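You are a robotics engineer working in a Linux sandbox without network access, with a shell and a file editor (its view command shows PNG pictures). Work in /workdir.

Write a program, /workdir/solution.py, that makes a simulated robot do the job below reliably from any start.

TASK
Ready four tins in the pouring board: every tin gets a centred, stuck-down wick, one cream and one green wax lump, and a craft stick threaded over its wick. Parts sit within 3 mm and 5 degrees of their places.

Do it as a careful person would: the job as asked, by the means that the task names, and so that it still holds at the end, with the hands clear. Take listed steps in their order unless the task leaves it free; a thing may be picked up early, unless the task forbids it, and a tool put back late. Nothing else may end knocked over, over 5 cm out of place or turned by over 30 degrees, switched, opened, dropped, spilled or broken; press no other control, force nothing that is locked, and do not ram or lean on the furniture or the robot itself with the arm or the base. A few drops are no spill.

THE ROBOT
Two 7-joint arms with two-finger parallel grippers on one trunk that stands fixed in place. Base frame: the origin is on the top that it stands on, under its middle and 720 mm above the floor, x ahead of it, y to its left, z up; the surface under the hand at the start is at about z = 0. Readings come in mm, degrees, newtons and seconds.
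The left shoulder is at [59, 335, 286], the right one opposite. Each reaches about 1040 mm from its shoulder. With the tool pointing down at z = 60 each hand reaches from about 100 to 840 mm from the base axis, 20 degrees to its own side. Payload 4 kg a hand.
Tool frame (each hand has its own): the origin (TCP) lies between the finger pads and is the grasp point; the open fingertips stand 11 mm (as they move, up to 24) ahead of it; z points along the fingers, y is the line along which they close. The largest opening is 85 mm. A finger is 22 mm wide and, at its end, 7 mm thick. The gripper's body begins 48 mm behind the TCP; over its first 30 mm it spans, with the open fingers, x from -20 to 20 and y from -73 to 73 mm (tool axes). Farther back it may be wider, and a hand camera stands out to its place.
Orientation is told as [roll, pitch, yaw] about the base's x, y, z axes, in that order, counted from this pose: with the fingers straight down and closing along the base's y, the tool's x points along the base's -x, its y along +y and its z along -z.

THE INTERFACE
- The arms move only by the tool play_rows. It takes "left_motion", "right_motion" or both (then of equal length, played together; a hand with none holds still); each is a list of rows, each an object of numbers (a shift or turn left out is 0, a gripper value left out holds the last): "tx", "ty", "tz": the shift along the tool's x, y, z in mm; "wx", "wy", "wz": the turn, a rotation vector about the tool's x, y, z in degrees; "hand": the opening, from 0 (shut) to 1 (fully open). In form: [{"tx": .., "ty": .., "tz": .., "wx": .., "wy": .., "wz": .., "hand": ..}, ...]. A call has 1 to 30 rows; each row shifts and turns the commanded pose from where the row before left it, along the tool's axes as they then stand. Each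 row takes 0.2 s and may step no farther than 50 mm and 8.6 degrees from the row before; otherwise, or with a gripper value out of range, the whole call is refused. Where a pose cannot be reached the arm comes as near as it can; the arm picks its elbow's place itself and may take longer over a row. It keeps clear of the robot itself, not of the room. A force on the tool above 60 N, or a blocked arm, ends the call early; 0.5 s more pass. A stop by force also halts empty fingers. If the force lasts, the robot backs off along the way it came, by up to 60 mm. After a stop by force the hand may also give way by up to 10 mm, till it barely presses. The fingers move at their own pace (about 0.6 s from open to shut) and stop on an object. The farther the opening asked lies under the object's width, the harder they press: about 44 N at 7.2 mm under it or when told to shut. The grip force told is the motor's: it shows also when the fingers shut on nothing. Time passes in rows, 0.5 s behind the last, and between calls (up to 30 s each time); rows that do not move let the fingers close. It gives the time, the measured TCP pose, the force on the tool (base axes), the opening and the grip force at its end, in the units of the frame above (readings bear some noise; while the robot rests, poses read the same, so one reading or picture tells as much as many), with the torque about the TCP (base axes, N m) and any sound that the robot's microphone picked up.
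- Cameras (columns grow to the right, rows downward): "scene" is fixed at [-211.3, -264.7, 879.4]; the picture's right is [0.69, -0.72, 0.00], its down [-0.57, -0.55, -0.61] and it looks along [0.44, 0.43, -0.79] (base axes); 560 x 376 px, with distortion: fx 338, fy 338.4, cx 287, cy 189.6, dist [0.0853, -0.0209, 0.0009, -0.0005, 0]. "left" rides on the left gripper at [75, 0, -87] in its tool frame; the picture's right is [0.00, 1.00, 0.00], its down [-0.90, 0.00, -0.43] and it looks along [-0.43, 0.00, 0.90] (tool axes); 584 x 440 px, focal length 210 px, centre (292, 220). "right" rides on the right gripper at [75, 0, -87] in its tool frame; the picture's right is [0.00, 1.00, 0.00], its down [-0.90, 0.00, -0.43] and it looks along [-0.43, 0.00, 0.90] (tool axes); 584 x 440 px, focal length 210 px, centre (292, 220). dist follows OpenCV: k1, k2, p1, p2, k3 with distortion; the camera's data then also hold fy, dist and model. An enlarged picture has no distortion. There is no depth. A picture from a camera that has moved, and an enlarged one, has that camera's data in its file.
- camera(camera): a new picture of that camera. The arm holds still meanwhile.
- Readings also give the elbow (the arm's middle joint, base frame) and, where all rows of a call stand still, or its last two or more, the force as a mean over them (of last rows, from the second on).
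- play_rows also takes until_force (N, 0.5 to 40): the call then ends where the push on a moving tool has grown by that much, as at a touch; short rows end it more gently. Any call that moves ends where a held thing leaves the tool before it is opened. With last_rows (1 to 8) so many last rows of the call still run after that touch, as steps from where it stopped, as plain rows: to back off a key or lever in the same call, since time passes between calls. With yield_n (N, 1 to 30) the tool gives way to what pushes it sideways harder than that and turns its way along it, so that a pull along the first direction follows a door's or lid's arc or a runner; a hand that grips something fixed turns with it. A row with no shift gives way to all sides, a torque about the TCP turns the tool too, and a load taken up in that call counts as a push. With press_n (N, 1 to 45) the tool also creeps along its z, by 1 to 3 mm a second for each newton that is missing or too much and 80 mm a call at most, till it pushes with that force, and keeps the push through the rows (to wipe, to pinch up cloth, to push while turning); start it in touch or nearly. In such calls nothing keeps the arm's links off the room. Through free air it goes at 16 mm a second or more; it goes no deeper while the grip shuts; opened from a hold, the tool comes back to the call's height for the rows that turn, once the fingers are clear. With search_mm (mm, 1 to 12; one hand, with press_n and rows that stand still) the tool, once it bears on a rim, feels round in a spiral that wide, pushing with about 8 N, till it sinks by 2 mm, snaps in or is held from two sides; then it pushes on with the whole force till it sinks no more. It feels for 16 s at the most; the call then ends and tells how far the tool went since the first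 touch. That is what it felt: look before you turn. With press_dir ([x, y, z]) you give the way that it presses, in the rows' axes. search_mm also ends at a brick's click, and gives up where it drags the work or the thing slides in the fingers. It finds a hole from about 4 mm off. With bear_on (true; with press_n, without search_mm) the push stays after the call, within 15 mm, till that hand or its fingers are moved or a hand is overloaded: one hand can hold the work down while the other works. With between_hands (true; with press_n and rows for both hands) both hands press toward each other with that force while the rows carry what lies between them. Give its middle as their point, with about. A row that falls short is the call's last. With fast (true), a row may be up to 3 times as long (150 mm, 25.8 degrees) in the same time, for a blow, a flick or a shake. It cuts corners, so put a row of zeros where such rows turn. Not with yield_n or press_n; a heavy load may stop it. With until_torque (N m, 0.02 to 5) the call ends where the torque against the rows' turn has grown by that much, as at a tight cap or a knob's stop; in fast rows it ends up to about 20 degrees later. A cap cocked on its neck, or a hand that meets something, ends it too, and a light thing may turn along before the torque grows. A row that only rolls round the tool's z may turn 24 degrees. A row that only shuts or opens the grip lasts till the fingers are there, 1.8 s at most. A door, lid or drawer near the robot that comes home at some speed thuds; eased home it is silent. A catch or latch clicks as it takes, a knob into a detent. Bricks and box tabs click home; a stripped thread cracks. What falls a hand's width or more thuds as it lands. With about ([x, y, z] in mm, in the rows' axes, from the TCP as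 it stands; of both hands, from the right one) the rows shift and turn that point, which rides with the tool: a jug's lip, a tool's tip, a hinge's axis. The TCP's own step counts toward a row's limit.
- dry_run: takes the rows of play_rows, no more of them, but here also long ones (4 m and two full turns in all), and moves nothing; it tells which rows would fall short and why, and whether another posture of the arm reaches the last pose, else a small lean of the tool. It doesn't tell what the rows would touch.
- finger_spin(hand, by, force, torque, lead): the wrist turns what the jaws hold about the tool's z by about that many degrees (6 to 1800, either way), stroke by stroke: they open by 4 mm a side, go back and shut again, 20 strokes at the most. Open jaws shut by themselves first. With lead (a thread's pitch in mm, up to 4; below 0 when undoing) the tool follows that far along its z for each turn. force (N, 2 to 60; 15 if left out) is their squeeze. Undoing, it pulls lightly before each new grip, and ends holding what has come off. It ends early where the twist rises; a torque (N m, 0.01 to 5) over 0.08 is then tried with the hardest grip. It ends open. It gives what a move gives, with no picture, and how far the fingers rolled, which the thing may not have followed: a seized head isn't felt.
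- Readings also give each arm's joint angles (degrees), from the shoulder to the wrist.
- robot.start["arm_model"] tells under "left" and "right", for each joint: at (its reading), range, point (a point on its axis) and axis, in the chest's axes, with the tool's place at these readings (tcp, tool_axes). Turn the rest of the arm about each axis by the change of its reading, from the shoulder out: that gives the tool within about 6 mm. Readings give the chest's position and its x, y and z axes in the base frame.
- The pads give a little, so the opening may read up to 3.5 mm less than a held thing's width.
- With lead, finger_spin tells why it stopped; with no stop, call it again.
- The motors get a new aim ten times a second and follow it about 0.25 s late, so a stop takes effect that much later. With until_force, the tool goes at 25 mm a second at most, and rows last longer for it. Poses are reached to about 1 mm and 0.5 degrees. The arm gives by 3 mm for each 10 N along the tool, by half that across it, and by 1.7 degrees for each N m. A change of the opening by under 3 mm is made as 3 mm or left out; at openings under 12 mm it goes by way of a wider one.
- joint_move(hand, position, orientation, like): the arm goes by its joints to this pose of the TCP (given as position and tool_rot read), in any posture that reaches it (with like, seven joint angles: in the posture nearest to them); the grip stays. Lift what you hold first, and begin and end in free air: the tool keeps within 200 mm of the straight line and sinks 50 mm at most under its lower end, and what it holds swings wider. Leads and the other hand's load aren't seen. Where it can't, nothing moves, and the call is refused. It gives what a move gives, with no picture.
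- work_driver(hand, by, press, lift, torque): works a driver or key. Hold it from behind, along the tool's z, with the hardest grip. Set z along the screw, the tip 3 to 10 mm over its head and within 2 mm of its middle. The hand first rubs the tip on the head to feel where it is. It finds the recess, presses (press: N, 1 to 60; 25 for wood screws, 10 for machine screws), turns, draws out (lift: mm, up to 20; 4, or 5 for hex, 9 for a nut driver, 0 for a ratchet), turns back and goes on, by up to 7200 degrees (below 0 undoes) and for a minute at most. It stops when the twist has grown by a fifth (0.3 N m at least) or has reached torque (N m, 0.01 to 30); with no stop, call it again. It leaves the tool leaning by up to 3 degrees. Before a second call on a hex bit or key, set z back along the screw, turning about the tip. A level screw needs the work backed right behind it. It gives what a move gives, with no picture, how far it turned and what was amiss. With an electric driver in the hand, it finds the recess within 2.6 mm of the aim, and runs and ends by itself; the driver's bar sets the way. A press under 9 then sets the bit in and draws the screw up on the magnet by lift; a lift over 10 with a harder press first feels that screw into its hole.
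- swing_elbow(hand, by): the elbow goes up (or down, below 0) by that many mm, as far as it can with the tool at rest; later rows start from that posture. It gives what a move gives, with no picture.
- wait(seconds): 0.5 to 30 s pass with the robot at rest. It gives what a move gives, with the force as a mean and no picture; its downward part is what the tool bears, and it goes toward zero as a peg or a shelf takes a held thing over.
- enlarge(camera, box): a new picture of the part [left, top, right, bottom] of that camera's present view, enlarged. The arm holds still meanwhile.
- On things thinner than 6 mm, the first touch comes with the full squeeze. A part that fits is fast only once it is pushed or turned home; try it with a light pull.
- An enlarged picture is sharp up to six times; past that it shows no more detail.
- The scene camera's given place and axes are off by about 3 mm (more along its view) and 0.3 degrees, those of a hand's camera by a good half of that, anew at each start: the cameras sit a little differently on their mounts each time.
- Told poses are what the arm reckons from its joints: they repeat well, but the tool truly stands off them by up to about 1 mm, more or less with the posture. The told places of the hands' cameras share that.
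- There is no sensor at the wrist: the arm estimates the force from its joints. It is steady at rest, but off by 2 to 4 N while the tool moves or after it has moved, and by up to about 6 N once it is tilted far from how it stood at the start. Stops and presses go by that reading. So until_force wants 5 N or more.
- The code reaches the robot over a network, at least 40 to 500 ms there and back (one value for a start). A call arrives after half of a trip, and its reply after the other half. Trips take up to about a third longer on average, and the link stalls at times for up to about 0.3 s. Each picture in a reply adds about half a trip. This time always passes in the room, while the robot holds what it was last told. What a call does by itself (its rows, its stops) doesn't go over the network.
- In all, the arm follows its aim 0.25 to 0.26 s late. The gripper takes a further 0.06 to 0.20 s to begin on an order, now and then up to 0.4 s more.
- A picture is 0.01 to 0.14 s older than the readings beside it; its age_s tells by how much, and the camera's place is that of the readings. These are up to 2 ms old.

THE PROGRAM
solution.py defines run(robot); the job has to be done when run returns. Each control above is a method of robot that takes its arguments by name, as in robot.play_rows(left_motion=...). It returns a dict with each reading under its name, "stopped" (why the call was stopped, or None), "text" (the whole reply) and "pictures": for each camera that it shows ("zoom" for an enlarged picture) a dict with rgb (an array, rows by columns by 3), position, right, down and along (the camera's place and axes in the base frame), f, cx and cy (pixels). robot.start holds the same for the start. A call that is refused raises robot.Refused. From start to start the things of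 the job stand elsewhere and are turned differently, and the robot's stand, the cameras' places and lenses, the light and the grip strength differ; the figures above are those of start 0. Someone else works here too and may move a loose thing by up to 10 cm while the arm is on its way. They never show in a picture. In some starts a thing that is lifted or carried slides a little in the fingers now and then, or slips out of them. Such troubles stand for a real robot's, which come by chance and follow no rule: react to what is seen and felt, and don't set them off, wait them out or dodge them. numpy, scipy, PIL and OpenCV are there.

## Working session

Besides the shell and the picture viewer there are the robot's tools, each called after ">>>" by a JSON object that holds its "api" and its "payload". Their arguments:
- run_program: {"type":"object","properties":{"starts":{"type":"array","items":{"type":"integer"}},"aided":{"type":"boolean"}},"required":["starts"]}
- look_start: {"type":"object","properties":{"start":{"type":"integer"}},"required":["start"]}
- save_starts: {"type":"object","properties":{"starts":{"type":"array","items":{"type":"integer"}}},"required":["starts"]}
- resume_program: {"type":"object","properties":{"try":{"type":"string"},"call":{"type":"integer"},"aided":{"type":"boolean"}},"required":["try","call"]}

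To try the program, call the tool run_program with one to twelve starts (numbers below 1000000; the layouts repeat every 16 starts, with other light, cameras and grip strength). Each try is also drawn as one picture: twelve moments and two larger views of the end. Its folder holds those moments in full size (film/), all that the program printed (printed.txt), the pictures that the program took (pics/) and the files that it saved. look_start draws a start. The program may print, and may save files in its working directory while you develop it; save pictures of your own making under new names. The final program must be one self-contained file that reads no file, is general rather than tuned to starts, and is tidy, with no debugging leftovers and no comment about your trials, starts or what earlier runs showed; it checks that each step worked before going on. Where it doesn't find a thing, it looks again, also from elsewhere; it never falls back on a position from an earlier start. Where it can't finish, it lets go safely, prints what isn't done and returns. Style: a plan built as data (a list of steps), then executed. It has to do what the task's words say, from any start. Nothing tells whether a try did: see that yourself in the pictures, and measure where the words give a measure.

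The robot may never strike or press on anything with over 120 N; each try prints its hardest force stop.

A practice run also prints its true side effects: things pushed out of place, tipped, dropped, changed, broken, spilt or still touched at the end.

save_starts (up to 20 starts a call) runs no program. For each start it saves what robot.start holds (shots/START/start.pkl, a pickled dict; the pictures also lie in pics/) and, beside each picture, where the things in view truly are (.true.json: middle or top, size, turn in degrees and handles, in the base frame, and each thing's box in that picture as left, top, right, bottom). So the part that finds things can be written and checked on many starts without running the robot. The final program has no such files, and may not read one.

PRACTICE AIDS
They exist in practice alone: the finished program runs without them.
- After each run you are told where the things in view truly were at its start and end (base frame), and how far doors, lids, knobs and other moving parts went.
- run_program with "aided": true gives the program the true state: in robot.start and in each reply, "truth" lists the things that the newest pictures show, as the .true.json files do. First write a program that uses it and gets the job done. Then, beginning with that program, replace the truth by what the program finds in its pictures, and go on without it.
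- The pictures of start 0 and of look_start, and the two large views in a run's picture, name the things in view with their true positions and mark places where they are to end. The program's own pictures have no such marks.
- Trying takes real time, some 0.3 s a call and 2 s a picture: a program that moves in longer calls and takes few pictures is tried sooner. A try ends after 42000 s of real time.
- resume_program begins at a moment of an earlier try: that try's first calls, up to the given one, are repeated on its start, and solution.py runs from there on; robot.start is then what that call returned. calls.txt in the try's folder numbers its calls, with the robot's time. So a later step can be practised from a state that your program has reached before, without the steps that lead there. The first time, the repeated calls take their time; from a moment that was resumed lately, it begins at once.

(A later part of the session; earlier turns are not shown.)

```bash
cd /workdir && cat src/60_room.py src/90_run.py
```

```text
# ------------------------------------------------------------------ the workplace

LOOKOUT = 219.0
LEVELS = (0, 5, 17)  # what a thing may fall on: the table, a mat or plate, the board


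class Room:
    """What is known of the table and of all that stands on it."""

    def __init__(self):
        self.table, self.half_size = pose(), (0.0, 0.0)
        self.fixtures = ROBOT_POSTS
        self.things = []
        self.refuted = []
        self.clues = []
        self.fallen = set()

    def blocks(self, ignore=()):
        return self.fixtures + [thing.block() for thing in self.things if thing not in ignore]

    def on_table(self, points, margin):
        """Which points lie on the table, that far from its edges and from all that is fixed."""
        inside = np.abs(carry(inverse(self.table), points)[..., :2]) < np.array(self.half_size) - margin
        probes = np.concatenate([points * [1, 1, 0], np.zeros(points.shape[:-1] + (1,))], axis=-1)
        return inside.all(axis=-1) & (block_gaps(probes[..., None, :], self.fixtures) > margin)

    def loose(self, kind):
        return [thing for thing in self.things if thing.kind.name == kind.name and thing.slot is None]

    def lacks(self, kind):
        return sum(thing.kind.name == kind.name for thing in self.things) < kind.count

    def wants(self, kind):
        """Whether some thing of a kind is not yet in the board."""
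        return sum(thing.kind.name == kind.name for thing in self.things) - len(self.loose(kind)) < kind.count

    def add(self, thing):
        """Note a thing that was put down. With the last of a kind in the board, none is loose."""
        self.things.append(thing)
        self.things = [other for other in self.things if other.slot is not None or self.wants(other.kind)]

    def in_slot(self, slot):
        return [thing for thing in self.things if thing.slot == slot]

    def accounts_for(self, seen):
        """Whether something seen on the board is one of the things that were put there."""
        return any(thing.is_near(seen.pose) if thing.kind is seen.kind
                   else seen.kind is not STICK and thing.kind is not TIN and apart(thing.pose, seen.pose) < 9
                   for thing in self.things if thing.slot is not None)

    def remove(self, thing):
        self.things = [other for other in self.things if other is not thing]

    def strike_off(self, thing):
        """A close look did not show a thing: do not take a glance's word for it again."""
        self.remove(thing)
        thing.support = 0.0
        self.refuted.append(thing)
        self.clues.append((thing.kind.name, thing.middle))

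    def is_refuted(self, seen):
        return any(thing.kind is seen.kind and thing.is_near(seen.pose) for thing in self.refuted)

    def lose(self, thing, way):
        """A thing has fallen somewhere between two points."""
        self.refuted = []
        self.fallen.add(thing.kind.name)
        self.clues += [(thing.kind.name, point * [1, 1, 0])
                       for point in np.linspace(*way, int(length(way[1] - way[0]) / 200) + 2)]

    def move_board(self, board, at):
        """Take over a new pose of the board and of what stands in it, which is then no loose thing."""
        before = inverse(board.pose)
        board.seen_at(at)
        placed = [thing for thing in self.things if thing.slot is not None]
        for thing in placed:
            thing.pose = board.pose @ before @ thing.pose
        self.things = [thing for thing in self.things if thing in (board, *placed)
                       or all(apart(thing.pose, other.pose) > 25 for other in placed)]

    def in_the_open(self, view, points, fronts=()):
        """Which points lie on the table, with nothing fixed and none of these things before them."""
        rays = points[:, None] + (view.pose[:3, 3] - points)[:, None] * np.linspace(0, 0.8, 14)[:, None] ** 2
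        probes = np.dstack([rays, np.zeros(rays.shape[:2])])
        clear = self.on_table(points, -15) & (block_gaps(probes, self.fixtures) > -15)
        return clear & (block_gaps(probes, [thing.block() for thing in fronts]) > 1) if fronts else clear

    def note_board(self, view, around, span):
        """Take over the board's pose from a view. Tells whether that shows it."""
        for seen in spot(BOARD, view, around, span, partial(self.in_the_open, view), []):
            bare, _ = view.from_above(view.table_mask(), grid_of(seen.pose, 150, 35, 5, BOARD.height))
            if bare.mean() < 0.03 and not self.is_refuted(seen):
                if self.lacks(BOARD):  # its x is to point to the right of one who faces the leaflet
                    self.things.append(Thing(BOARD, self.table @ pose(yaw=-90)))
                self.move_board(self.loose(BOARD)[0], seen.pose)
                return True
        return False

    def note(self, view, around, span):
        """Bring the list of loose things up to date with a view. Gives those that are new."""
        old = list(self.things)
        shown = [thing for thing in self.things if thing.slot is not None or thing.kind is BOARD]
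        toppled = [form for form in (LYING_TIN, LYING_WICK) if form.name in self.fallen]
        for kind in filter(self.wants, [*KINDS, *toppled]):
            fronts = [thing for thing in shown if thing.kind in (TIN, STICK, WICK)]
            known = [thing for thing in self.loose(kind) if thing.kind is kind]
            for seen in spot(kind, view, around, span, partial(self.in_the_open, view, fronts=fronts), known,
                             LEVELS if kind.name in self.fallen else ()):
                same = [thing for thing in self.loose(kind) if thing.is_near(seen.pose)]
                if same and same[0] in known and not same[0].askew and not kind.righted:
                    same[0].seen_at(seen.pose)
                if not (same or self.is_refuted(seen) or kind.righted and covers(view, seen, shown)):
                    self.things.append(seen)
                shown += same[:1] or [seen]
        mask = view.table_mask()
        for thing in [thing for thing in self.things if thing not in shown and thing.kind is not LYING_WICK]:
            if view.from_above(mask, grid_of(thing.pose, 6, 6, 3, thing.pose[2, 3]))[0].mean() > 0.8:
                self.things.remove(thing)
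        return [thing for thing in self.things if thing not in old]


class Workplace:
    """Both arms in the room, and the ways in which they look about."""

    def __init__(self, robot):
        self.link, self.room = Link(robot), Room()
        left, right = self.arms = [Arm(self.link, self.room, side) for side in SHOULDERS]
        left.partner, right.partner = right, left
        self.overviews = []

    @staticmethod
    def perch(arm, bearing):
        """A pose high up and close to the arm's own base."""
        return pose(*arm.linkage.shoulder[:2], yaw=bearing) @ pose(260, 0, 450) @ FINGERS_DOWN

    def map_room(self):
        """Draw both hands in and up, look all round, and note the walls and the card."""
        for arm in self.arms:
            out = arm.tool[:2, 3] - arm.linkage.shoulder[:2]
            bearing = np.degrees(np.arctan2(out[1], out[0]))
            perch = self.perch(arm, np.clip(bearing, 0, 20) if arm.side == "left" else bearing)
            drawn_in = frame(arm.tool[:3, :3], perch[:3, 3])
            arm.move((raised(arm.aim, 40), 40, WIDEST), (drawn_in, 45))
            if abs(arm.joints[2]) > 45:
                self.link.call("swing_elbow", hand=arm.side, by=300)
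        views = []
        for arm in self.arms:
            posture = arm.linkage.postures(frame(self.perch(arm, 20)[:3, :3], arm.aim[:3, 3]))[0]
            own = []
            for roll in np.array([120, 0, -120]) * (1 if arm.joints[6] > 0 else -1):
                posture[6] = roll
                if own:
                    arm.move((arm.linkage.tool(posture), 40))
                else:
                    arm.joint_move(arm.linkage.tool(posture), posture)
                own.append(arm.camera.take())
            arm.camera.learn_table_tone(own)
            views += own
        self.room.table, self.room.half_size, fixtures = map_table(views)
        self.room.fixtures = ROBOT_POSTS + fixtures
        self.overviews = views
        for arm in self.arms:
            arm.rest = self.resting_posture(arm)

    def resting_posture(self, arm):
        """Up and out of the other arm's way, as far to its own side as the walls allow."""
        rest = arm.joints
        out = arm.tool[:2, 3] - arm.linkage.shoulder[:2]
        outward = np.sign(arm.linkage.shoulder[1])
        for bearing in np.arange(np.degrees(np.arctan2(out[1], out[0])), 100 * outward, 8 * outward):
            posture = arm.linkage.postures(self.perch(arm, bearing))[0]
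            spheres = arm.linkage.spheres(posture[None], hand_spheres(WIDEST))
            if block_gaps(spheres, self.room.fixtures)[0] < 30:
                break
            rest = posture
        return rest

    def viewpoint(self, arm, point, distance, yaw, turns=range(-150, 181, 30), aside=5.0):
        """The cost, pose and posture with which an arm best looks down on a point.

        The hand is turned as little as may be from the yaw. The point lies so many degrees
        aside of the tool's direction, towards the fingers.
        """
        best = (np.inf, None, None)
        offset = pose(*(distance * np.tan(np.radians(aside)), 0, -distance) - CAMERA_MOUNT[:3, 3])
        for extra, slant, turn in sorted((12 * abs(slant) + 0.8 * abs(turn), slant, turn)
                                         for slant in range(-45, 46, 15) for turn in turns):
            if extra < best[0]:
                tool = pose(*point, yaw + turn, slant) @ FINGERS_DOWN @ offset
                cost, posture = arm.posture_for([tool], arm.opening, margin=12, beat=best[0] - extra)
                best = min(best, (cost + extra, tool, posture), key=lambda view: view[0])
        return best

    def look_down(self, arm, point, tool):
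        """Bring a camera straight over a point, on the way to a tool pose."""
        _, over, posture = self.viewpoint(arm, point, max(LOOKOUT, tool[2, 3] + 88) - point[2],
                                          heading(tool), aside=0)
        if over is None:
            raise Trouble("the camera cannot be brought over the place")
        arm.travel(over, posture)

    def camera_over(self, point, distance, *turned):
        """Bring the camera that does it best over a point. Gives that camera."""
        options = [(arm, *self.viewpoint(arm, point, distance, *turned or [heading(arm.tool)]))
                   for arm in self.arms]
        arm, _, tool, posture = min(options, key=lambda option: option[1] + 150 * option[0].resting)
        if tool is None:
            raise Trouble("no camera can be brought over that place")
        arm.travel(tool, posture)
        return arm.camera

    def measure(self, thing, *views):
        """Fit a loose thing's pose to a close picture from above, and its height to a second one."""
        may_lie = thing.kind.name in {GREEN.name, CREAM.name, *self.room.fallen}
        if may_lie and thing.kind in FORMS and not thing.askew:
            identify(thing, views)
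        kind, turn = thing.kind, 8 * bool(thing.kind.period)
        at, support = fit(kind.parts, thing.upright, views, (4, 4, 3, 0, 0, turn))
        level = next((height for height in kind.rests_at if abs(height - at[2, 3]) < 3), max(0, at[2, 3]))
        at, askew = fit_level(kind.parts, raised(at, level - at[2, 3]), views[0], turn)[0], False
        if support < 0.85 and kind.period:
            leaning = best_fit(kind, [thing.pose, *thing.leaning_poses()], views, (4, 4, 3, 20, 20, 20))
            if leaning.support > support + 0.1 and lean(leaning.pose) > 5:
                at, support, askew = leaning.pose, leaning.support, True
        last, last_support = fit(kind.parts, at, views[-1:], (4, 4, 0.5, 0, 0, turn))
        self.supports = (support, last_support, apart(at, last))  #dev
        if min(support, last_support) < 0.5 or apart(at, last) > 3:
            return False
        thing.pose, thing.support, thing.askew = at, support, askew
        return len(views) > 1 or support > 0.85 * kind.proof

    def note(self, view, around, span):
        """Note what a view shows, and try each doubtful find by an enlarged picture."""
        for thing in self.room.note(view, around, span):
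            if thing.support < 0.9 and not self.measure(replace(thing), portrait(view.camera, thing)):
                self.room.things.remove(thing)

    def look_over(self, point, distance):
        """Look down on a point, and note what is there."""
        camera = self.camera_over(point, distance)
        if self.room.lacks(BOARD):
            self.room.note_board(camera.take(), point, 0.7 * distance)
        for left in (30, 262):
            view = camera.take([left, 15, left + 292, 235])
            ray = view.pose[:3, :3] @ np.r_[(PICTURE_SIZE / 2 - view.centre) / view.focal, 1]
            self.note(view, view.pose[:3, 3] + unit(ray) * distance * 1.2, 0.85 * distance)

    def sweep(self, pitch, start=None):
        """Points all over the table, in an order that keeps the ways short."""
        room = self.room
        half_x, half_y = room.half_size
        points = carry(room.table, list(itertools.product(
            np.linspace(0.6 * pitch - half_x, half_x - 0.7 * pitch, round(2 * half_x / pitch)),
            np.arange(half_y - 0.7 * pitch, -half_y, -pitch), [0])))
        points = [point for point in points
                  if room.on_table(point, -60) and length(point - (300, 200, 0)) < 850]
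        here = points[0] if start is None else start
        while points:
            point = points.pop(int(np.argmin(length(np.array(points) - here))))
            here = (here + point) / 2
            yield point

    def search(self, kinds):
        """Look till all things of these kinds are known: where one was lost, all over, and nearer."""
        room = self.room
        clues = [point for name, point in room.clues[::-1] if name in [kind.name for kind in kinds]][:5]
        for distance, points in ((300, clues), (470, self.sweep(340, *clues[:1])),
                                 (300, self.sweep(210, *clues[:1]))):
            for point in points:
                with suppress(Trouble):
                    self.look_over(point, distance)
                if not any(map(room.lacks, kinds)):
                    return
            if points is not clues:
                room.refuted = []

    def calibrate(self, arm):
        """Find how an arm's camera sits on its mount, by looking at one thing from all sides."""
        camera, shoulder = arm.camera, arm.linkage.shoulder
        marks = sorted((thing for kind in (BOARD, TIN, STICK) for thing in self.room.loose(kind)),
                       key=lambda thing: abs(length((thing.middle - shoulder)[:2]) - 420)
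                       + 300 * (not self.room.on_table(thing.middle, 150)))
        for mark in marks[:4]:
            if camera.calibrated:
                return
            bearing = np.degrees(np.arctan2(*(mark.middle - shoulder)[1::-1]))
            side = np.sign(wrapped(heading(arm.tool) - bearing)) or 1
            views = []
            for turn, distance, aside in ((90, 210, 0), (90, 210, 20), (0, 330, 13),
                                          (-90, 210, 20), (-90, 210, 0)):
                _, tool, posture = self.viewpoint(arm, mark.middle, distance,
                                                  bearing + side * turn, [0], aside)
                if tool is not None:
                    arm.travel(tool, posture)
                    views.append(camera.close_up(mark.cloud))
            if len(views) >= 4:
                freedom = (5, 5, 0.4, 0.05, 0.05, 5 if mark.kind.period else 0)
                level = min(mark.kind.rests_at, key=lambda height: abs(height - mark.pose[2, 3]))
                guess = pose(*mark.pose[:2, 3], level, heading(mark.pose))
                _, support = fit(mark.kind.parts, guess, views, freedom, camera=camera)
                camera.calibrated = support > 0.7 and all(abs(camera.mount_error) < 3 * MOUNT_SPREAD)
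                camera.mount_error *= camera.calibrated



# ------------------------------------------------------------------ the plan

Step = namedtuple("Step", "name needs action arguments")


def make_plan():
    """The steps in their order. Each needs the one before it in the same tin."""
    rounds = [
        [("set in", Job.furnish, TIN), ("pressed home", Job.press_tin)],
        [("wick", Job.furnish, WICK)],
        [("cream lump", Job.furnish, CREAM)],
        [("green lump", Job.furnish, GREEN)],
        [("contents checked", Job.check_contents)],
        [("stick", Job.furnish, STICK)],
        [("wick secured", Job.secure_wick)],
    ]
    plan = [Step("survey", None, Job.survey, ())]
    latest = ["survey"] * len(SLOTS)
    for stages, slot in itertools.product(rounds, range(len(SLOTS))):
        for stage, action, *arguments in stages:
            plan.append(Step(f"tin {slot + 1}, {stage}", latest[slot], action, (slot, *arguments)))
            latest[slot] = plan[-1].name
    return plan


def run(robot):
    job, plan, done = Job(robot), make_plan(), {None}
    for step in plan + plan:
        if step.name not in done and step.needs in done and job.perform(step):
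            done.add(step.name)
    job.perform(Step("hands clear", None, Job.stand_back, ()))
    undone = [step.name for step in plan if step.name not in done]
    print("Not done: " + "; ".join(undone) if undone else "All four tins are ready.")
```

```bash
cd /workdir && sed -n 1,380p src/70_job.py
```

```text
# ------------------------------------------------------------------ handling

CARRY_HEIGHT = 95.0
ANY_TURN = tuple(range(0, 360, 15))

# Where the tool stands in a held thing's frame, how unwelcome that is, and the turns
# against its place with which the thing may then be put down.
Grip = namedtuple("Grip", "tool cost turns")
# The thing's width, the openings to take it and to let it go, its place in a slot and how far it
# may be seen off that, its grips, those that will do to set it aside, and the parts to watch it by.
Handling = namedtuple("Handling", "width open_to let_go place within grips makeshifts marks")


def grips(height, width, tilts, turns, depth, aside=0.0):
    """Grips in which the pads, that far from their tips, meet the thing at a height."""
    return [Grip(pose(aside, 0, height, pitch=tilt) @ FINGERS_DOWN @ pose(z=depth - fingertip(width)),
                 5 * abs(tilt) + 2 * max(0, tilt) + 20 * np.clip(aside, 0, 12), turns) for tilt in tilts]


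def corner_drop(tilt):
    """How far a leaning fingertip's lower corner stands under its middle."""
    return 11 * np.sin(np.radians(abs(tilt)))


def righting_grips(corner_height, width, aside):
    """Leaning grips in which a toppled thing can be given a quarter turn."""
    return [grip._replace(tool=pose(aside, yaw=yaw) @ grip.tool, cost=250 + 5 * abs(abs(tilt) - 45))
            for yaw, tilt in ((180, -45), (180, -57), (0, 45), (0, 33))
            for grip in grips(corner_height + corner_drop(tilt), width, [tilt], ANY_TURN, 0)]


def dragging_grips(height):
    """Poses in which the shut fingers bear on a top, with their tips or with their lower edge."""
    return [grip._replace(tool=pose(yaw=yaw) @ grip.tool) for yaw in (0, 45, 90)
            for tilt, aside in ((0, 0), (0, 8), (0, 14), (-25, 9), (25, -9), (-50, 9))
            for grip in grips(height + corner_drop(tilt), 0, [tilt], (), 0, aside)]


TIN_GRIPS = grips(25, 59, (0, -15, 15, -30, 30, -45, -58), ANY_TURN, 7)
WICK_GRIPS = grips(56, 2, (0, -15, 15, -30, 30), ANY_TURN, 9)
# A lump is held off its middle, so that the fingers fit into the tin's mouth.
LUMP_GRIPS = grips(5, 16, [0], (0,), 0, -12.5) + grips(5, 16, [0], (180,), 0, 12.5)
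LUMP_MAKESHIFTS = [grip for tilt in (0, -20, 20, -35, 35, -48, -60)
                   for grip in grips(9 + abs(tilt) / 8, 16, [tilt], ANY_TURN, 5)]
STICK_GRIPS = grips(1, 18, (0, -12, 12), (0, 180), 4, -4)
STICK_MAKESHIFTS = [grip for corner in (-5, -17, -29, -41, 17, 29, 41) for side in (-1, 1)
                    for grip in grips(1, 18, [12 * side], ANY_TURN, 1, corner - 9 * side)]
HANDLING = {
    TIN: Handling(58.9, 78, 70, pose(z=RECESS_FLOOR), 0, TIN_GRIPS, TIN_GRIPS, [MOUTH]),
    WICK: Handling(2.4, 20, 14, pose(z=TIN_FLOOR), 1.7, WICK_GRIPS, WICK_GRIPS, [FOOT]),
    CREAM: Handling(16, 27, 19, pose(-LUMP_RADIUS, 0, TIN_FLOOR, 180), 2.5,
                    LUMP_GRIPS, LUMP_MAKESHIFTS, CREAM.parts),
    GREEN: Handling(16, 27, 19, pose(LUMP_RADIUS, 0, TIN_FLOOR), 2.5,
                    LUMP_GRIPS, LUMP_MAKESHIFTS, GREEN.parts),
    STICK: Handling(18, 29, 23, pose(z=TIN_RIM, yaw=90), 2.3, STICK_GRIPS, STICK_MAKESHIFTS, STICK.parts),
}
# A toppled thing is righted if there is room for that, or else first carried to where there is.
for form, righting, carrying in (
        (LYING_TIN, righting_grips(13, 59, -10), TIN_GRIPS[:3]),
        (UPTURNED_TIN, righting_grips(6, 59, -8), TIN_GRIPS[:3]),
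        (LYING_WICK, righting_grips(-2.5, 2, -8),
         grips(3, 2, (0, -15, 15), ANY_TURN, 3) + grips(3, 2, [0], ANY_TURN, 3, 20)),
        *((lump, righting_grips(1.5, 16, 1.5), LUMP_MAKESHIFTS[:3]) for lump in LYING_LUMPS)):
    HANDLING[form] = HANDLING[form.righted[0]]._replace(
        grips=[], makeshifts=righting + [grip._replace(cost=grip.cost + 900) for grip in carrying])
HANDLING[LEANING_WICK] = HANDLING[WICK]._replace(grips=grips(19, 2, [0], (0, 180), 4, 4))
# The shut fingers bear on a tin's floor with their tips or, if they lean, with their lower edge.
ON_FLOOR = HANDLING[WICK]._replace(let_go=0, grips=[
    grip for side in (0, -1, 1) for grip in grips(1.9 * abs(side), 0, [10 * side], ANY_TURN, 0, -10 * side)])
OVER_STICK = HANDLING[WICK]._replace(grips=grips(60, 2, (0, -10, 10), ANY_TURN, 5))


class Moved(Trouble):
    """A thing is not where it was seen before."""


class Hopeless(Trouble):
    """Trying again at once would not help."""


# How an arm gets to a tool pose: the thing's turn, the first pose on the way and the posture there.
Approach = namedtuple("Approach", "cost turn start posture")
NO_APPROACH = Approach(np.inf, None, None, None)
Transfer = namedtuple("Transfer", "cost arm thing grip opening approach")
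NO_TRANSFER = Transfer(np.inf, None, None, None, None, None)


def suits(grip, thing):
    """Whether a grip takes a thing truly. Only a pad's corner bites on a stick that lies on a top."""
    on_a_top = thing.kind is STICK and abs(thing.pose[2, 3] - STICK.rests_at[0]) > 1
    return not (thing.askew or thing.hemmed_in) and (not on_a_top or lean(grip.tool) > 5)


def cheaper(first, second):
    return second if second.cost < first.cost else first


def hover(at, grip):
    """The tool pose over a thing's pose at which that thing would clear all others."""
    return raised(at @ grip, CARRY_HEIGHT - at[2, 3])


def tips_above(tool, opening, height):
    """A tool pose, raised as far as need be for the fingertips to stay over a height."""
    corners = [(x, 0, fingertip(opening)) for x in (-11, 11)]
    return raised(tool, max(0, height - carry(tool, corners)[:, 2].min()))


def best_approach(arm, at, grip, turns, opening, ignore):
    """The best way for an arm to come down on a thing's pose with a grip."""
    best = NO_APPROACH
    for turn in turns:
        turned = at @ pose(yaw=turn)
        way = [hover(turned, grip), tips_above(turned @ grip, opening, 0)]
        cost, posture = arm.posture_for(way, opening, ignore, beat=best.cost)
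        best = cheaper(best, Approach(cost, turn, way[0], posture))
    return best


def way_down(transfer):
    """The tool poses high over a thing, with the fingertips just above it, and round it."""
    thing, grip = transfer.thing, pose(yaw=transfer.approach.turn) @ transfer.grip.tool
    tips = carry(grip, (0, 0, fingertip(transfer.opening)))
    at = raised(thing.upright, thing.pose[2, :2] @ tips[:2] - 4 * (thing.askew and thing.kind is STICK))
    return [hover(at, grip), *(tips_above(at @ grip, transfer.opening, height)
                               for height in (thing.cloud[:, 2].max() + 8, 0))]


class Hands(Workplace):
    """Taking things, keeping track of them in the fingers, and putting them down."""

    def __init__(self, robot):
        super().__init__(robot)
        self.holder = self.held = self.in_hand = self.as_seen = None
        self.vacated = []

    def close_in(self, transfer):
        """Look at a thing once more, from above and from close by. Gives a view of all round it."""
        _, arm, thing, _, opening, approach = transfer
        name, planned = thing.kind.name, replace(thing)

        def confirm():
            turn = heading(inverse(planned.pose) @ thing.pose)
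            if (apart(planned.pose, thing.pose) > 15 or abs(turn) > 50 or thing.askew > planned.askew
                    or thing.kind is not planned.kind):
                raise Moved(f"the {name} does not lie as it was seen")
            if arm.posture_for(way_down(transfer), opening, [thing], 0.5)[1] is None:
                raise Moved(f"something stands too near the {name}")

        arm.grip(opening)
        self.look_down(arm, thing.middle, approach.start)
        around = arm.camera.take()
        self.note(around, thing.middle, 150)
        above = portrait(arm.camera, thing)
        if thing not in self.room.things or not self.measure(thing, above):
            self.room.strike_off(thing)
            raise Moved(f"the {name} is not where it was seen")
        confirm()
        arm.travel(approach.start, approach.posture)
        arm.move(*[(tool, 25) for tool in way_down(transfer)[:2]])
        if not self.measure(thing, above, portrait(arm.camera, thing)):
            raise Moved(f"the {name} does not lie as it was seen")
        confirm()
        return around

    @staticmethod
    def reach_for(transfer):
        transfer.arm.grip(transfer.opening)
        transfer.arm.travel(transfer.approach.start, transfer.approach.posture)

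    @staticmethod
    def feel_into(transfer):
        """Tell with the shut fingers whether a tin stands with its mouth up."""
        arm, tin = transfer.arm, transfer.thing
        above, inside = (tips_above(way_down(transfer)[2], 0, tin.block().top + gap) for gap in (8, -8))
        arm.move((above, 10))
        arm.grip(0)
        blocked = arm.move((inside, 4), until_force=8)
        arm.move((above, 8))
        if blocked:
            tin.kind = UPTURNED_TIN
            raise Moved("the tin stands upside down")
        arm.grip(transfer.opening)

    def pick_up(self, transfer):
        """Come down on a thing whose pose is known, grip it and lift it."""
        _, arm, thing, _, opening, approach = transfer
        name, handling = thing.kind.name, HANDLING[thing.kind]
        _, just_above, goal = way_down(transfer)
        arm.move((just_above, 15))
        over_table = tips_above(goal, opening, 3)
        if not arm.move((over_table, 5), until_force=9) and over_table[2, 3] > goal[2, 3] + 2:
            arm.touch(9)
        if arm.aim[2, 3] > goal[2, 3] + 4.5:
            thing.hemmed_in = thing.kind is STICK
            raise Moved(f"the fingers met something beside the {name}")
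        arm.grip(max(0, handling.width - 7.5))
        if not arm.spans(handling.width) or arm.opening > 1.4 * handling.width + 1:
            thing.hemmed_in = thing.kind is STICK
            arm.grip(opening)
            raise Moved(f"the fingers missed the {name}")
        in_hand = inverse(arm.tool) @ thing.upright @ pose(yaw=approach.turn)
        in_hand[1, 3] = 0
        self.room.remove(thing)
        can_right = thing.kind.righted and (lean(arm.tool) > 25 or thing.kind is LEANING_WICK)
        form, form_frame = thing.kind.righted if can_right else (thing.kind, pose())
        self.hold(arm, Thing(form, thing.pose), in_hand @ form_frame)
        self.note_hold()
        arm.move((raised(arm.aim, 5), 1.3), (raised(arm.aim, CARRY_HEIGHT - thing.cloud[:, 2].min()), 25))

    @staticmethod
    def drag_clear(transfer, around, distance):
        """Slide a thing towards bare table, under the tips of the shut fingers."""
        arm, thing = transfer.arm, transfer.thing
        half_x, half_y, radius = thing.kind.footprint
        shift = max((pose(*offset) for offset in ring(distance, [0])[::4]), key=lambda shift: bare_table(
            [around], grid_of(shift @ thing.upright, half_x + radius + 10, half_y + radius + 25, 3)).mean())
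        _, just_above, goal = way_down(transfer)
        arm.move((just_above, 15))
        arm.touch((just_above - goal)[2, 3] + 10)
        pressed = arm.bearing(arm.aim, 5)
        thing.pose, thing.hemmed_in = shift @ thing.pose, False
        arm.move((pressed, 2), (shift @ pressed, 4), (raised(shift @ pressed, 40), 8))

    def hold(self, arm, thing, in_hand):
        self.holder, self.held, self.in_hand = arm, thing, in_hand
        points = Thing(thing.kind, in_hand).cloud[::9]
        arm.load = np.column_stack([points, np.full(len(points), 3.0)])
        arm.load_width = HANDLING[thing.kind].width

    def forget_held(self):
        self.holder.load, self.holder.load_width = np.zeros((0, 4)), 0.0
        self.holder = self.held = self.in_hand = None

    def seen_in_hand(self, guess, freedom):
        """The held thing's pose in the tool frame as the camera has it, and the fit's support."""
        arm, kind = self.holder, self.held.kind
        view = arm.camera.close_up(Thing(kind, arm.tool @ guess).cloud)
        tool = view.told @ inverse(CAMERA_MOUNT)
        marks = [(carry(guess, cloud), change) for cloud, change in HANDLING[kind].marks]
        moved, support = fit(marks, tool, [view], freedom, 7)
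        return inverse(tool) @ moved @ guess, support

    def note_hold(self):
        self.as_seen, _ = self.seen_in_hand(self.in_hand, (3, 3, 3, 0, 1, 1))

    def check_hold(self):
        """See whether the held thing has slid along the fingers, and allow for that."""
        now, self.held.support = self.seen_in_hand(self.as_seen, (0, 0.5, 5, 0, 0, 0))
        self.slide = (now - self.as_seen)[:3, 3]  #dev
        if self.held.support > 0.45 and abs(now - self.as_seen)[2, 3] > 1:
            self.hold(self.holder, self.held, now @ inverse(self.as_seen) @ self.in_hand)
            self.as_seen = now

    def bring(self, *legs, **options):
        """Carry the held thing along straight legs. Tells whether that ended at a touch."""
        return self.holder.move(*[(at @ inverse(self.in_hand), step) for at, step in legs], **options)

    def height_over(self, at):
        return (self.holder.tool @ self.in_hand - at)[2, 3]

    def hand_over(self, slot=None):
        """Count the held thing as standing where it is now."""
        thing = Thing(self.held.kind, self.holder.tool @ self.in_hand, slot=slot)
        print("let go", twist_of(thing.pose if slot is None else inverse(self.place_of(HANDLING[thing.kind], slot)) @ thing.pose))  #dev
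        thing.pose = thing.upright
        self.forget_held()
        self.room.add(thing)
        return thing

    def let_go(self, slot=None):
        """Open the fingers where the held thing stands, and draw the hand up and away."""
        arm, thing = self.holder, self.hand_over(slot)
        handling = HANDLING[thing.kind]
        arm.grip(handling.open_to if slot is None else handling.let_go)
        arm.move((raised(arm.aim, CARRY_HEIGHT - thing.pose[2, 3]), 12))

    def free_places(self, kind):
        """Where a thing may be put: for a wick, emptied places on the liner; and on bare table."""
        room = self.room

        def gaps(points):
            return block_gaps(np.c_[points, np.zeros(len(points))][:, None], room.blocks())

        points = grid_of(room.table, *room.half_size, 10.0)
        bare = bare_table(self.overviews, points).astype(np.uint8)
        points = points[::3, ::3][cv2.distanceTransform(bare, cv2.DIST_L2, 3)[::3, ::3] > 6]
        return ([thing.pose for thing in self.vacated
                 if thing.kind is kind is WICK and gaps([thing.middle]) > 30],
                [pose(*point) for point in points[room.on_table(points, 90) & (gaps(points) > 70)]])

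    def set_aside(self, takers):
        """Put the held thing down where one of these arms can take it well."""
        arm, kind = self.holder, self.held.kind
        opening = HANDLING[kind].open_to

        def cost(at):
            off_range = {other: max(0, abs(length(at[:2, 3] - other.linkage.shoulder[:2]) - 480) - 150)
                         for other in self.arms}
            return min(map(off_range.get, takers)) + off_range[arm] + 0.1 * apart(at, arm.tool)

        def can_right(at):
            return any(best_approach(other, at, grip.tool, kind.like_turns, opening, ()).cost < 250
                       for other in self.arms for grip in HANDLING[kind].makeshifts if lean(grip.tool) > 25)

        own, bare = (sorted(places, key=cost) for places in self.free_places(kind))
        for at in own + bare[:150:3]:
            approach = best_approach(arm, at, inverse(self.in_hand), ANY_TURN, opening, ())
            with suppress(NoWay):
                if approach.cost < 300 and (not kind.righted or can_right(at @ pose(yaw=approach.turn))):
                    arm.travel(approach.start, approach.posture)
                    self.bring((raised(at @ pose(yaw=approach.turn), 15), 25))
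                    arm.touch(at[2, 3] + 25, step=2)
                    return self.let_go()
        raise Trouble("there is no free place on the table")


# ------------------------------------------------------------------ the job

TRIES = 8


class Job(Hands):
    """The steps that ready the tins."""

    def __init__(self, robot):
        super().__init__(robot)
        self.tried, self.troubled = Counter(), False
        self.suspects = []
        self.wick_allowance = np.zeros((len(SLOTS), 2))

    @property
    def board(self):
        return self.room.loose(BOARD)[0]

    def placed(self, kind, slot):
        return next((thing for thing in self.room.in_slot(slot) if thing.kind is kind), None)

    def seat(self, slot):
        return self.board.pose @ pose(SLOTS[slot])

    def place_of(self, handling, slot):
        """Where a thing belongs in a slot."""
        return self.seat(slot) @ handling.place

    def way_in(self, arm, handling, slot, grip):
        return best_approach(arm, self.place_of(handling, slot), grip.tool, grip.turns, handling.let_go,
                             self.room.in_slot(slot) + [self.board] * bool(self.room.in_slot(slot)))

    def options(self, handling, slot):
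        """The arms and grips with which a place can be reached, the cheapest first."""
        options = [(grip.cost + 100 * arm.resting + 100 * (not arm.camera.calibrated)
                    + self.way_in(arm, handling, slot, grip).cost, arm, grip)
                   for arm in self.arms for grip in handling.grips]
        options = sorted((option for option in options if option[0] < np.inf), key=lambda o: o[0])
        if not options:
            raise Hopeless("no arm reaches that recess")
        return options

    def choose(self, choices, opening):
        """The best transfer among choices, each a cost, an arm, a grip and a thing."""
        best = NO_TRANSFER
        for cost, arm, grip, thing in sorted(choices, key=lambda choice: choice[0]):
            cost += (300 * (1 - thing.support) + 0.5 * apart(thing.pose, self.board.pose)
                     + 150 * self.tried[thing, arm, grip.tool.tobytes()])
            if cost < best.cost:
                approach = best_approach(arm, thing.upright, grip.tool, thing.kind.like_turns, opening, [thing])
                best = cheaper(best, Transfer(cost + approach.cost, arm, thing, grip, opening, approach))
        return best

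    def makeshift(self, things):
        """The best transfer by which one of these things can be set aside or, failing that, dragged."""
        def best(opening, pairs):
            return self.choose([(grip.cost + 100 * arm.resting, arm, grip, thing)
                                for thing, grip in pairs for arm in self.arms], opening)

        transfer = best(HANDLING[things[0].kind].open_to,
                        [(thing, grip) for thing in things if not thing.hemmed_in
```

```bash
cd /workdir && sed -n 381,700p src/70_job.py
```

```text
                         for grip in HANDLING[thing.kind].makeshifts])
        if transfer is NO_TRANSFER:
            transfer = best(0, [(thing, grip) for thing in things if thing.kind.period in (90, 180)
                                for grip in dragging_grips(thing.kind.height)])
        return transfer

    def fetch(self, kind, slot):
        """Take a thing of a kind in a grip with which it can be put into a slot. Gives the grip."""
        if not self.room.loose(kind):
            self.search([kind])
        things = self.room.loose(kind)
        if not things:
            self.suspect(kind, [self.board.middle])
            raise Hopeless(f"no {kind.name} was found")
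        options, opening = self.options(HANDLING[kind], slot), HANDLING[kind].open_to
        direct = self.choose([(cost, arm, grip, thing) for cost, arm, grip in options
                              for thing in things if thing.kind is kind and suits(grip, thing)], opening)
        transfer = self.makeshift(things) if direct is NO_TRANSFER else direct
        if transfer is NO_TRANSFER:
            for thing in things:
                self.room.strike_off(thing)
            self.suspect(kind, [thing.middle for thing in things])
            raise Trouble(f"no {kind.name} can be reached")
        self.tried[transfer.thing, transfer.arm, transfer.grip.tool.tobytes()] += 1
        self.calibrate(transfer.arm)
        around = self.close_in(transfer)
        if not transfer.opening:
            self.drag_clear(transfer, around, 32)
            raise Moved(f"the {kind.name} was drawn clear for a better grip")
        if transfer.thing.kind is TIN and TIN.name in self.room.fallen:
            self.feel_into(transfer)
        self.pick_up(transfer)
        if transfer is not direct:
            self.set_aside([arm for _, arm, _ in options])
            raise Moved(f"the {kind.name} was set down for a better grip")
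        self.vacated.append(transfer.thing)
        return transfer.grip

    def take_back(self, thing):
        """Pick a thing up again that is not quite in its place. Gives the grip."""
        handling = HANDLING[thing.kind]._replace(place=inverse(self.seat(thing.slot)) @ thing.upright)
        cost, arm, grip = self.options(handling, thing.slot)[0]
        approach = self.way_in(arm, handling, thing.slot, grip)
        transfer = Transfer(cost, arm, thing, grip, handling.let_go + 1, approach)
        self.reach_for(transfer)
        self.pick_up(transfer)
        self.note_hold()  # once more, now that the tin no longer hides it
        return grip

    def suspect(self, kind, points):
        """Plan some looks into the slots near these points, where a thing may have fallen."""
        near = [slot for slot in range(len(SLOTS))
                if length((np.array(points) - self.seat(slot)[:3, 3])[:, :2]).min() < 130]
        self.suspects += itertools.product([kind], (LOOKOUT, LOOKOUT + 40, LOOKOUT + 20), near)

    def clear_board(self):
        """Take off the board what has fallen on it."""
        while self.suspects:
            kind, distance, slot = self.suspects.pop(0)
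            if self.room.lacks(kind):
                seat = self.seat(slot)
                camera = self.camera_over(seat[:3, 3], distance, heading(seat), (0, 30, -30, 180, 150, -150))
                view = camera.close_up(carry(seat, ring(55, [0], 0, 2 * kind.footprint[0])), kind.height / 2)
                found = [thing for thing in strays(kind, view, seat) if not self.room.accounts_for(thing)]
                if found:
                    self.remove_stray(max(found, key=lambda thing: thing.support), slot, view)

    def remove_stray(self, thing, slot, view):
        """Bring a thing from the board to the table. Only a tin that fell into a recess may stay."""
        kind, seat = thing.kind, self.seat(slot)
        x, y, _ = carry(inverse(seat), thing.middle)
        print("STRAY", kind.name, slot, np.int32(twist_of(inverse(seat) @ thing.pose)), round(thing.support, 2))  #dev
        if np.hypot(x, y) < (5 if kind in (TIN, STICK) else 25):
            yaw = np.degrees(np.arctan2(y, x)) if kind.period == 90 else heading(inverse(seat) @ thing.pose)
            thing.pose, thing.slot = seat @ pose(x, y, HANDLING[kind].place[2, 3], yaw), slot
            if kind is TIN:
                return self.room.add(thing)
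            self.take_back(thing)
            return self.set_aside(self.arms)
        if kind is STICK:
            thing.askew = True
            self.room.add(thing)
        else:
            thing.pose = frame(seat[:3, :3], view.at_level(thing.pose, BOARD.height)[:3, 3])
            thing.hemmed_in = bool(kind.period)
        transfer = self.makeshift([thing])
        if transfer is NO_TRANSFER:
            raise Moved(f"the {kind.name} on the board cannot be reached")
        (self.close_in if kind is STICK else self.reach_for)(transfer)
        if not transfer.opening:
            return self.drag_clear(transfer, view, 50)
        self.pick_up(transfer)
        return self.set_aside(self.arms)

    def come_over(self, arm, handling, slot, grip):
        """Bring a hand over a place, and measure the board on the way. Gives that place."""
        approach = self.way_in(arm, handling, slot, grip)
        if approach.posture is not None:
            self.look_into(arm, slot, approach.start)
            approach = self.way_in(arm, handling, slot, grip)
        if approach.posture is None:
            raise Trouble("the way to the recess is not clear")
        arm.travel(approach.start, approach.posture)
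        return self.place_of(handling, slot) @ pose(yaw=approach.turn)

    def find_board_again(self, distance):
        """Look at the board so that it lies across the picture. Tells whether it was seen."""
        middle, across = self.board.middle, (60, 90, 120, -60, -90, -120)
        camera = self.camera_over(middle, distance, heading(self.board.pose), across)
        return self.room.note_board(camera.take(), middle, 200)

    def look_into(self, arm, slot, tool):
        """Look straight down into a slot, and measure the board anew by that view."""
        mouth, level = (RIM, RECESS_FLOOR) if self.room.in_slot(slot) else (RECESS, 0)
        board, seat = self.board, pose(SLOTS[slot], 0, level)
        for distance in (300, 400, 470):
            self.look_down(arm, carry(board.pose, (SLOTS[slot], 0, TIN_FLOOR)), tool)
            view = arm.camera.close_up(carry(board.pose @ seat, mouth[0]), 30)
            by_edges, edge_support = fit(BOARD.parts, board.pose, [view], (4, 4, 3, 0, 0, 3), 7)
            guess = raised(by_edges, -by_edges[2, 3]) @ seat
            at, support = fit_level([mouth], guess, view, reach=10)
            self.supports = (edge_support, support)  #dev
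            if min(edge_support, support) > 0.5 and abs(inverse(guess) @ at)[1, 3] < 4:
                self.room.move_board(board, at @ inverse(seat))
                return view
            self.find_board_again(distance)
        raise Trouble("the board is not where it was seen")

    def set_tin(self, at, slot):
        self.bring((raised(at, 32), 25))
        self.bring((raised(at, 12), 5), (raised(at, -4), 1.5), until_force=10)
        if self.height_over(at) > 13:
            raise Trouble("something lies in the recess")
        self.let_go(slot)

    @staticmethod
    def bear_down(arm, home):
        """Press hard towards a tool pose and ease off again. Gives how far the tool stayed over it."""
        above, short = arm.aim, 2.0
        for force in (30, 42, 48):
            aim = arm.bearing(raised(home, short), force)
            arm.move(*[(raised(home, 5), 4)] * (arm.aim is above), (aim, 3), *[(aim, 1)] * 3)
            short = (arm.tool - home)[2, 3]
            print("pressed", (arm.tool - home)[:3, 3], arm.reading("contact_force"))  #dev
            if arm.reading("contact_force")[2] > 43:
                break
        arm.move((raised(home, short + 1), 5), (above, 8))
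        return short

    def press_tin(self, slot):
        """Push a tin home by its floor. If it jams, feel round its rim and push where that is high."""
        _, arm, grip = self.options(ON_FLOOR, slot)[0]
        arm.grip(0)
        at = self.come_over(arm, ON_FLOOR, slot, grip)
        above = arm.aim
        arm.move((raised(at, 50) @ grip.tool, 25))
        if arm.touch(38, force=12, step=5):
            raise Trouble("the fingers do not pass into the tin")
        short = self.bear_down(arm, at @ grip.tool)
        arm.move((above, 20))
        jammed = short > 2.5
        for angle in (45, 225, 135, 315) if short > 0.8 else ():
            on_rim = at @ pose(yaw=angle) @ pose(27.6, 0, TIN_RIM - TIN_FLOOR, -angle) @ grip.tool
            arm.move((raised(on_rim, 30), 20), (raised(on_rim, 12), 10))
            arm.touch(20, force=7, step=2)
            if (arm.tool - on_rim)[2, 3] > short + 0.9:
                jammed = True
                self.bear_down(arm, on_rim)
            arm.move((raised(on_rim, 40), 12))
        if jammed:
            raise Trouble("the tin jammed")

    @staticmethod
    def press_wick(arm):
        """Press the gripped wick on the floor, and keep pressing till the fingers are off it."""
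        if not arm.touch(13):
            raise Trouble("the wick's foot does not meet the floor")
        above, pressed = raised(arm.aim, 55), arm.bearing(arm.aim, 5)
        arm.load_width = 0.0
        arm.move((pressed, 5), *[(pressed, 1)] * 5, (raised(pressed, -8), 2, HANDLING[WICK].let_go))
        return above

    def stick_wick(self, at, slot):
        arm = self.holder
        self.bring((pose(*self.wick_allowance[slot], 5) @ at, 20))
        above = self.press_wick(arm)
        self.hand_over(slot).pose = at
        arm.move((raised(arm.aim, 16), 8), (above, 15))

    def lay_lump(self, at, slot):
        """Pass the tin's mouth nearer to its middle, then go out past the wick's foot and down."""
        middle = self.place_of(HANDLING[WICK], slot)
        outward = unit((at - middle)[:3, 3])
        entry = pose(*-3.2 * outward) @ at
        at = pose(*outward * (0.9 + 0.5 * outward @ (self.placed(WICK, slot).pose - middle)[:3, 3])) @ at
        self.bring((raised(entry, 70), 25), (raised(entry, 46), 12))
        if self.bring((raised(entry, 26), 5), (raised(at, 16), 4), (raised(at, 5), 5), until_force=7):
            raise Trouble("the lump does not pass into the tin")
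        self.holder.touch(5.5)
        self.let_go(slot)

    def thread_stick(self, at, slot):
        """Lower a stick with its hole over the wick till it lies on the rim."""
        at[:2, 3] += 0.8 * (self.placed(WICK, slot).pose - at)[:2, 3]
        for shift in ((0, 0), (0, 2), (0, -2), (2, 0), (-2, 0)):
            over = at @ pose(*shift)
            self.bring((raised(over, 34), 20))
            self.bring((raised(over, 26), 1), (raised(at, 0.5), 3), until_force=6)
            if self.height_over(at) < 6:
                return self.let_go(slot)
            print("blocked:", self.height_over(at))  #dev
            self.bring((raised(over, 34), 5))
        raise Trouble("the wick does not pass through the hole")

    def secure_wick(self, slot):
        """Press a wick down once more, since the least touch of the stick can loosen it."""
        self.furnish(slot, STICK)
        _, arm, grip = self.options(OVER_STICK, slot)[0]
        arm.grip(OVER_STICK.let_go)
        at = self.come_over(arm, OVER_STICK, slot, grip)
        at[:2, 3] = self.placed(WICK, slot).pose[:2, 3]
        arm.move((raised(at, 14) @ grip.tool, 25))
        if arm.touch(14, force=9, step=5):
            raise Trouble("the fingers met the wick")
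        arm.grip(0)
        if not arm.spans(OVER_STICK.width):
            raise Trouble("the fingers missed the wick")
        above = self.press_wick(arm)
        arm.move((raised(arm.aim, 16), 8), (above, 15))
        if not self.sits_well(arm, self.placed(STICK, slot)):
            raise Trouble("the stick has shifted")

    def sits_well(self, arm, thing):
        """Look at a thing in its slot. Tells whether it is well within the tolerance."""
        kind, handling = thing.kind, HANDLING[thing.kind]
        view = self.look_into(arm, thing.slot, arm.aim)
        if kind is TIN:
            return True
        place, thing.support = self.place_of(handling, thing.slot), 0.0
        for x, y, yaw in itertools.product((0, -6, 6), (0, -7, 7), (0, -25, 25) if kind.period else [0]):
            at, support = fit_level(handling.marks, place @ pose(x, y, 0, yaw), view, 8 * bool(kind.period))
            if support > thing.support:
                thing.pose, thing.support = at, support
            if support > 0.75:
                break
        print("inspected", twist_of(inverse(place) @ thing.pose)[[0, 1, 5]], round(thing.support, 2))  #dev
        if thing.support < 0.45:
            self.room.strike_off(thing)
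            self.suspect(kind, [thing.middle])
            raise Trouble(f"the {kind.name} is not seen in its place")
        return apart(place, thing.pose) < handling.within and abs(heading(inverse(place) @ thing.pose)) < 4

    def furnish(self, slot, kind):
        """Bring a thing into its place in a slot, unless it sits there already."""
        handling, thing = HANDLING[kind], self.placed(kind, slot)
        if thing and self.sits_well(self.options(handling, slot)[0][1], thing):
            return
        if thing and kind is WICK:
            self.wick_allowance[slot] -= 0.6 * np.clip((thing.pose - self.seat(slot))[:2, 3], -2, 2)
        grip = self.take_back(thing) if thing else self.fetch(kind, slot)
        arm = self.holder
        at = self.come_over(arm, handling, slot, grip)
        self.check_hold()
        {TIN: self.set_tin, WICK: self.stick_wick, CREAM: self.lay_lump, GREEN: self.lay_lump,
         STICK: self.thread_stick}[kind](at, slot)
        if not self.sits_well(arm, self.placed(kind, slot)):
            raise Trouble(f"the {kind.name} is off its place")

    def check_contents(self, slot):
        for kind in (WICK, CREAM, GREEN):
            self.furnish(slot, kind)

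    def survey(self):
        if not self.overviews:
            self.map_room()
        self.search([BOARD, *KINDS])
        if self.room.lacks(BOARD):
            raise Hopeless("the board was not found")
        if not (self.find_board_again(300) or self.find_board_again(420)):
            self.room.strike_off(self.board)
            raise Moved("the board is not where it was seen")

    def clear_hands(self):
        """Lift the hands clear, and put down what one of them holds."""
        for arm in self.arms:
            if arm is not self.holder and arm.reading("finger_force") > 5:
                arm.grip(min(WIDEST, arm.opening + 8))
            if arm.aim[2, 3] < 130:
                arm.move((raised(arm.aim, 135 - arm.aim[2, 3]), 12))
        if self.holder:
            self.set_aside(self.arms)

    def stand_back(self):
        for arm in self.arms:
            arm.retire()

    def perform(self, step):
        """Try a step till it works, or has failed too often. Tells whether it worked."""
        self.tried.clear()
        tries = 0
        while tries < TRIES:
            try:
                if self.troubled:
                    self.clear_hands()
                    self.clear_board()
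                self.troubled = False
                step.action(self, *step.arguments)
                return True
            except (Trouble, ValueError) as trouble:
                print(f"{step.name}: {trouble}")
                if not isinstance(trouble, Trouble): print(traceback.format_exc())  #dev
                self.troubled = True
                if isinstance(trouble, Dropped) and self.holder:
                    self.room.lose(self.held, self.holder.trail)
                    self.suspect(self.held.kind.as_made, np.linspace(*self.holder.trail, 20))
                    self.forget_held()
                tries += {Moved: 0.5, Hopeless: TRIES}.get(type(trouble), 1)
        return False
```

```bash
cd /workdir && ls runs | tail -30 | tr '\n' ' '; ls -la runs/057_start247 runs/052_start229 | head -30; cat dev/load.py
```

```text
053_start235 054_start225 054_start231 054_start235 054_start237 054_start238 054_start239 055_start227 055_start231 055_start235 055_start239 056_start240 056_start241 056_start242 056_start243 056_start244 056_start245 056_start246 056_start247 057_start243 057_start247 k050_start224 k050_start225 k050_start226 k050_start227 k050_start228 k050_start229 k050_start230 k050_start231 k051_start225 runs/052_start229:
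total 17656
drwxr-xr-x   4 agent agent     4096 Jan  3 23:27 .
drwxr-xr-x 181 agent agent     4096 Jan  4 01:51 ..
-rw-r--r--   1 agent agent    12282 Jan  1  1970 calls.txt
drwxr-xr-x   2 agent agent     4096 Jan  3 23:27 film
-rw-r--r--   1 agent agent  1457651 Jan  1  1970 film.png
-rw-r--r--   1 agent agent     9002 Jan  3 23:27 log.txt
drwxr-xr-x   2 agent agent    16384 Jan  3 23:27 pics
-rw-r--r--   1 agent agent        0 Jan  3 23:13 printed.txt
-rw-r--r--   1 agent agent   104602 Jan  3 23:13 solution.py
-rw-r--r--   1 agent agent 16458717 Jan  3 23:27 spy.pkl

runs/057_start247:
total 22708
drwxr-xr-x   4 agent agent     4096 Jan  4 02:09 .
drwxr-xr-x 181 agent agent     4096 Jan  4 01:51 ..
-rw-r--r--   1 agent agent    12232 Jan  1  1970 calls.txt
drwxr-xr-x   2 agent agent     4096 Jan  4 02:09 film
-rw-r--r--   1 agent agent  1303660 Jan  1  1970 film.png
-rw-r--r--   1 agent agent     7585 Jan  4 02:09 log.txt
drwxr-xr-x   2 agent agent    20480 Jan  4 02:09 pics
-rw-r--r--   1 agent agent        0 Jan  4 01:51 printed.txt
-rw-r--r--   1 agent agent   103736 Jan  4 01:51 solution.py
-rw-r--r--   1 agent agent 21780225 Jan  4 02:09 spy.pkl
import glob,pickle,sys,json,os
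sys.path.insert(0,'/workdir/dev')
from an import save
for _f in sorted(glob.glob('/workdir/src/[0-8]*.py')): exec(compile(open(_f).read(),_f,'exec'))
np.set_printoptions(precision=2,suppress=True,linewidth=200)
def robot_spheres(st):
    out=[]
    for h in ('left','right'):
        out.append(Linkage(h).spheres(np.array(st[h+'_joint angles'])[None],hand_spheres(min(85,st[h+'_opening'])))[0])
    return np.vstack(out)
def draw_block(im,b,cells,col):
    T=pose(b.x,b.y,0,b.yaw);hx,hy=b.half_x+b.radius,b.half_y+b.radius
    P=carry(T,[(hx,hy,0),(-hx,hy,0),(-hx,-hy,0),(hx,-hy,0)]);c=cells[1,0,0]-cells[0,0,0]
    cv2.polylines(im,[np.int32(np.round((P[:,1::-1]-cells[0,0,1::-1])/c))],True,col,1)
def load(r):
    d=pickle.load(open(f'/workdir/runs/{r}/spy.pkl','rb'))
    for l in d['log']: l[2]['rgb']=cv2.imdecode(l[2]['rgb'],1)
    return d
def views(d,tag=None,cams=None):
    if 'cams' not in d:
        d['cams']={h:Camera(None) for h in ('left','right')}
        for h,c in d['cams'].items():
            V=[View(p,c,robot_spheres(st)) for t,cc,p,st,tr in d['log'] if cc==h and t=='map']
            if V: c.learn_table_tone(V)
            if h in d['extra']: c.table_tone,c.mount_error=d['extra'][h]
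    out=[]
    for i,(t,c,p,st,tr) in enumerate(d['log']):
        if tag is None or (tag in t if isinstance(tag,str) else i in tag):
            v=View(p,d['cams'][c],robot_spheres(st));v.rgb=p['rgb'];v.st=st;v.truth=tr;v.tag=t;v.i=i;v.side=c
            r,pi,y=st[c+'_tool_rot'];v.tool=pose(*st[c+'_position'],y,pi,r)@TOLD_ZERO;out.append(v)
    return out
def overlay(v,things,im=None,col=(255,0,255),label=True):
    im=v.rgb.copy() if im is None else im
    for t in things:
        for cl,_ in t.kind.parts:
            P,_n=outline(v,t.pose,cl);px=v.pixels(carry(t.pose,P))
            for u in px[::max(1,len(px)//60)]: cv2.circle(im,tuple(np.int32(np.clip(u,-999,999)*8)),6,col,-1,cv2.LINE_AA,3)
        if label: cv2.putText(im,f'{t.kind.name[0]}{t.support*100:.0f}',tuple(np.int32(np.clip(px.max(0),10,[540,430]))),0,.4,(0,0,255),1)
    return im
def job_at(r,step,call=None):
    d=pickle.load(open(f'/workdir/runs/{r}/spy.pkl','rb'));n,s=d['extra']['states'][step];st={}
    for c in d['calls'][:call or n]: st.update(c[3])
    class R: start=st
    job=Job(R);r=job.room
    r.table,r.half_size,fx,th,arms=pickle.loads(s);r.fixtures=ROBOT_POSTS+[Block(*b) for b in fx if b[3]>40];r.things=[Thing((BOARD,*FORMS,UPTURNED_TIN)[k],p,1.,s) for k,p,s in th]
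    for a,(rest,tone,err,cal) in zip(job.arms,arms): a.rest=rest;a.camera.table_tone=tone;a.camera.mount_error=err;a.camera.calibrated=cal
    return job
```

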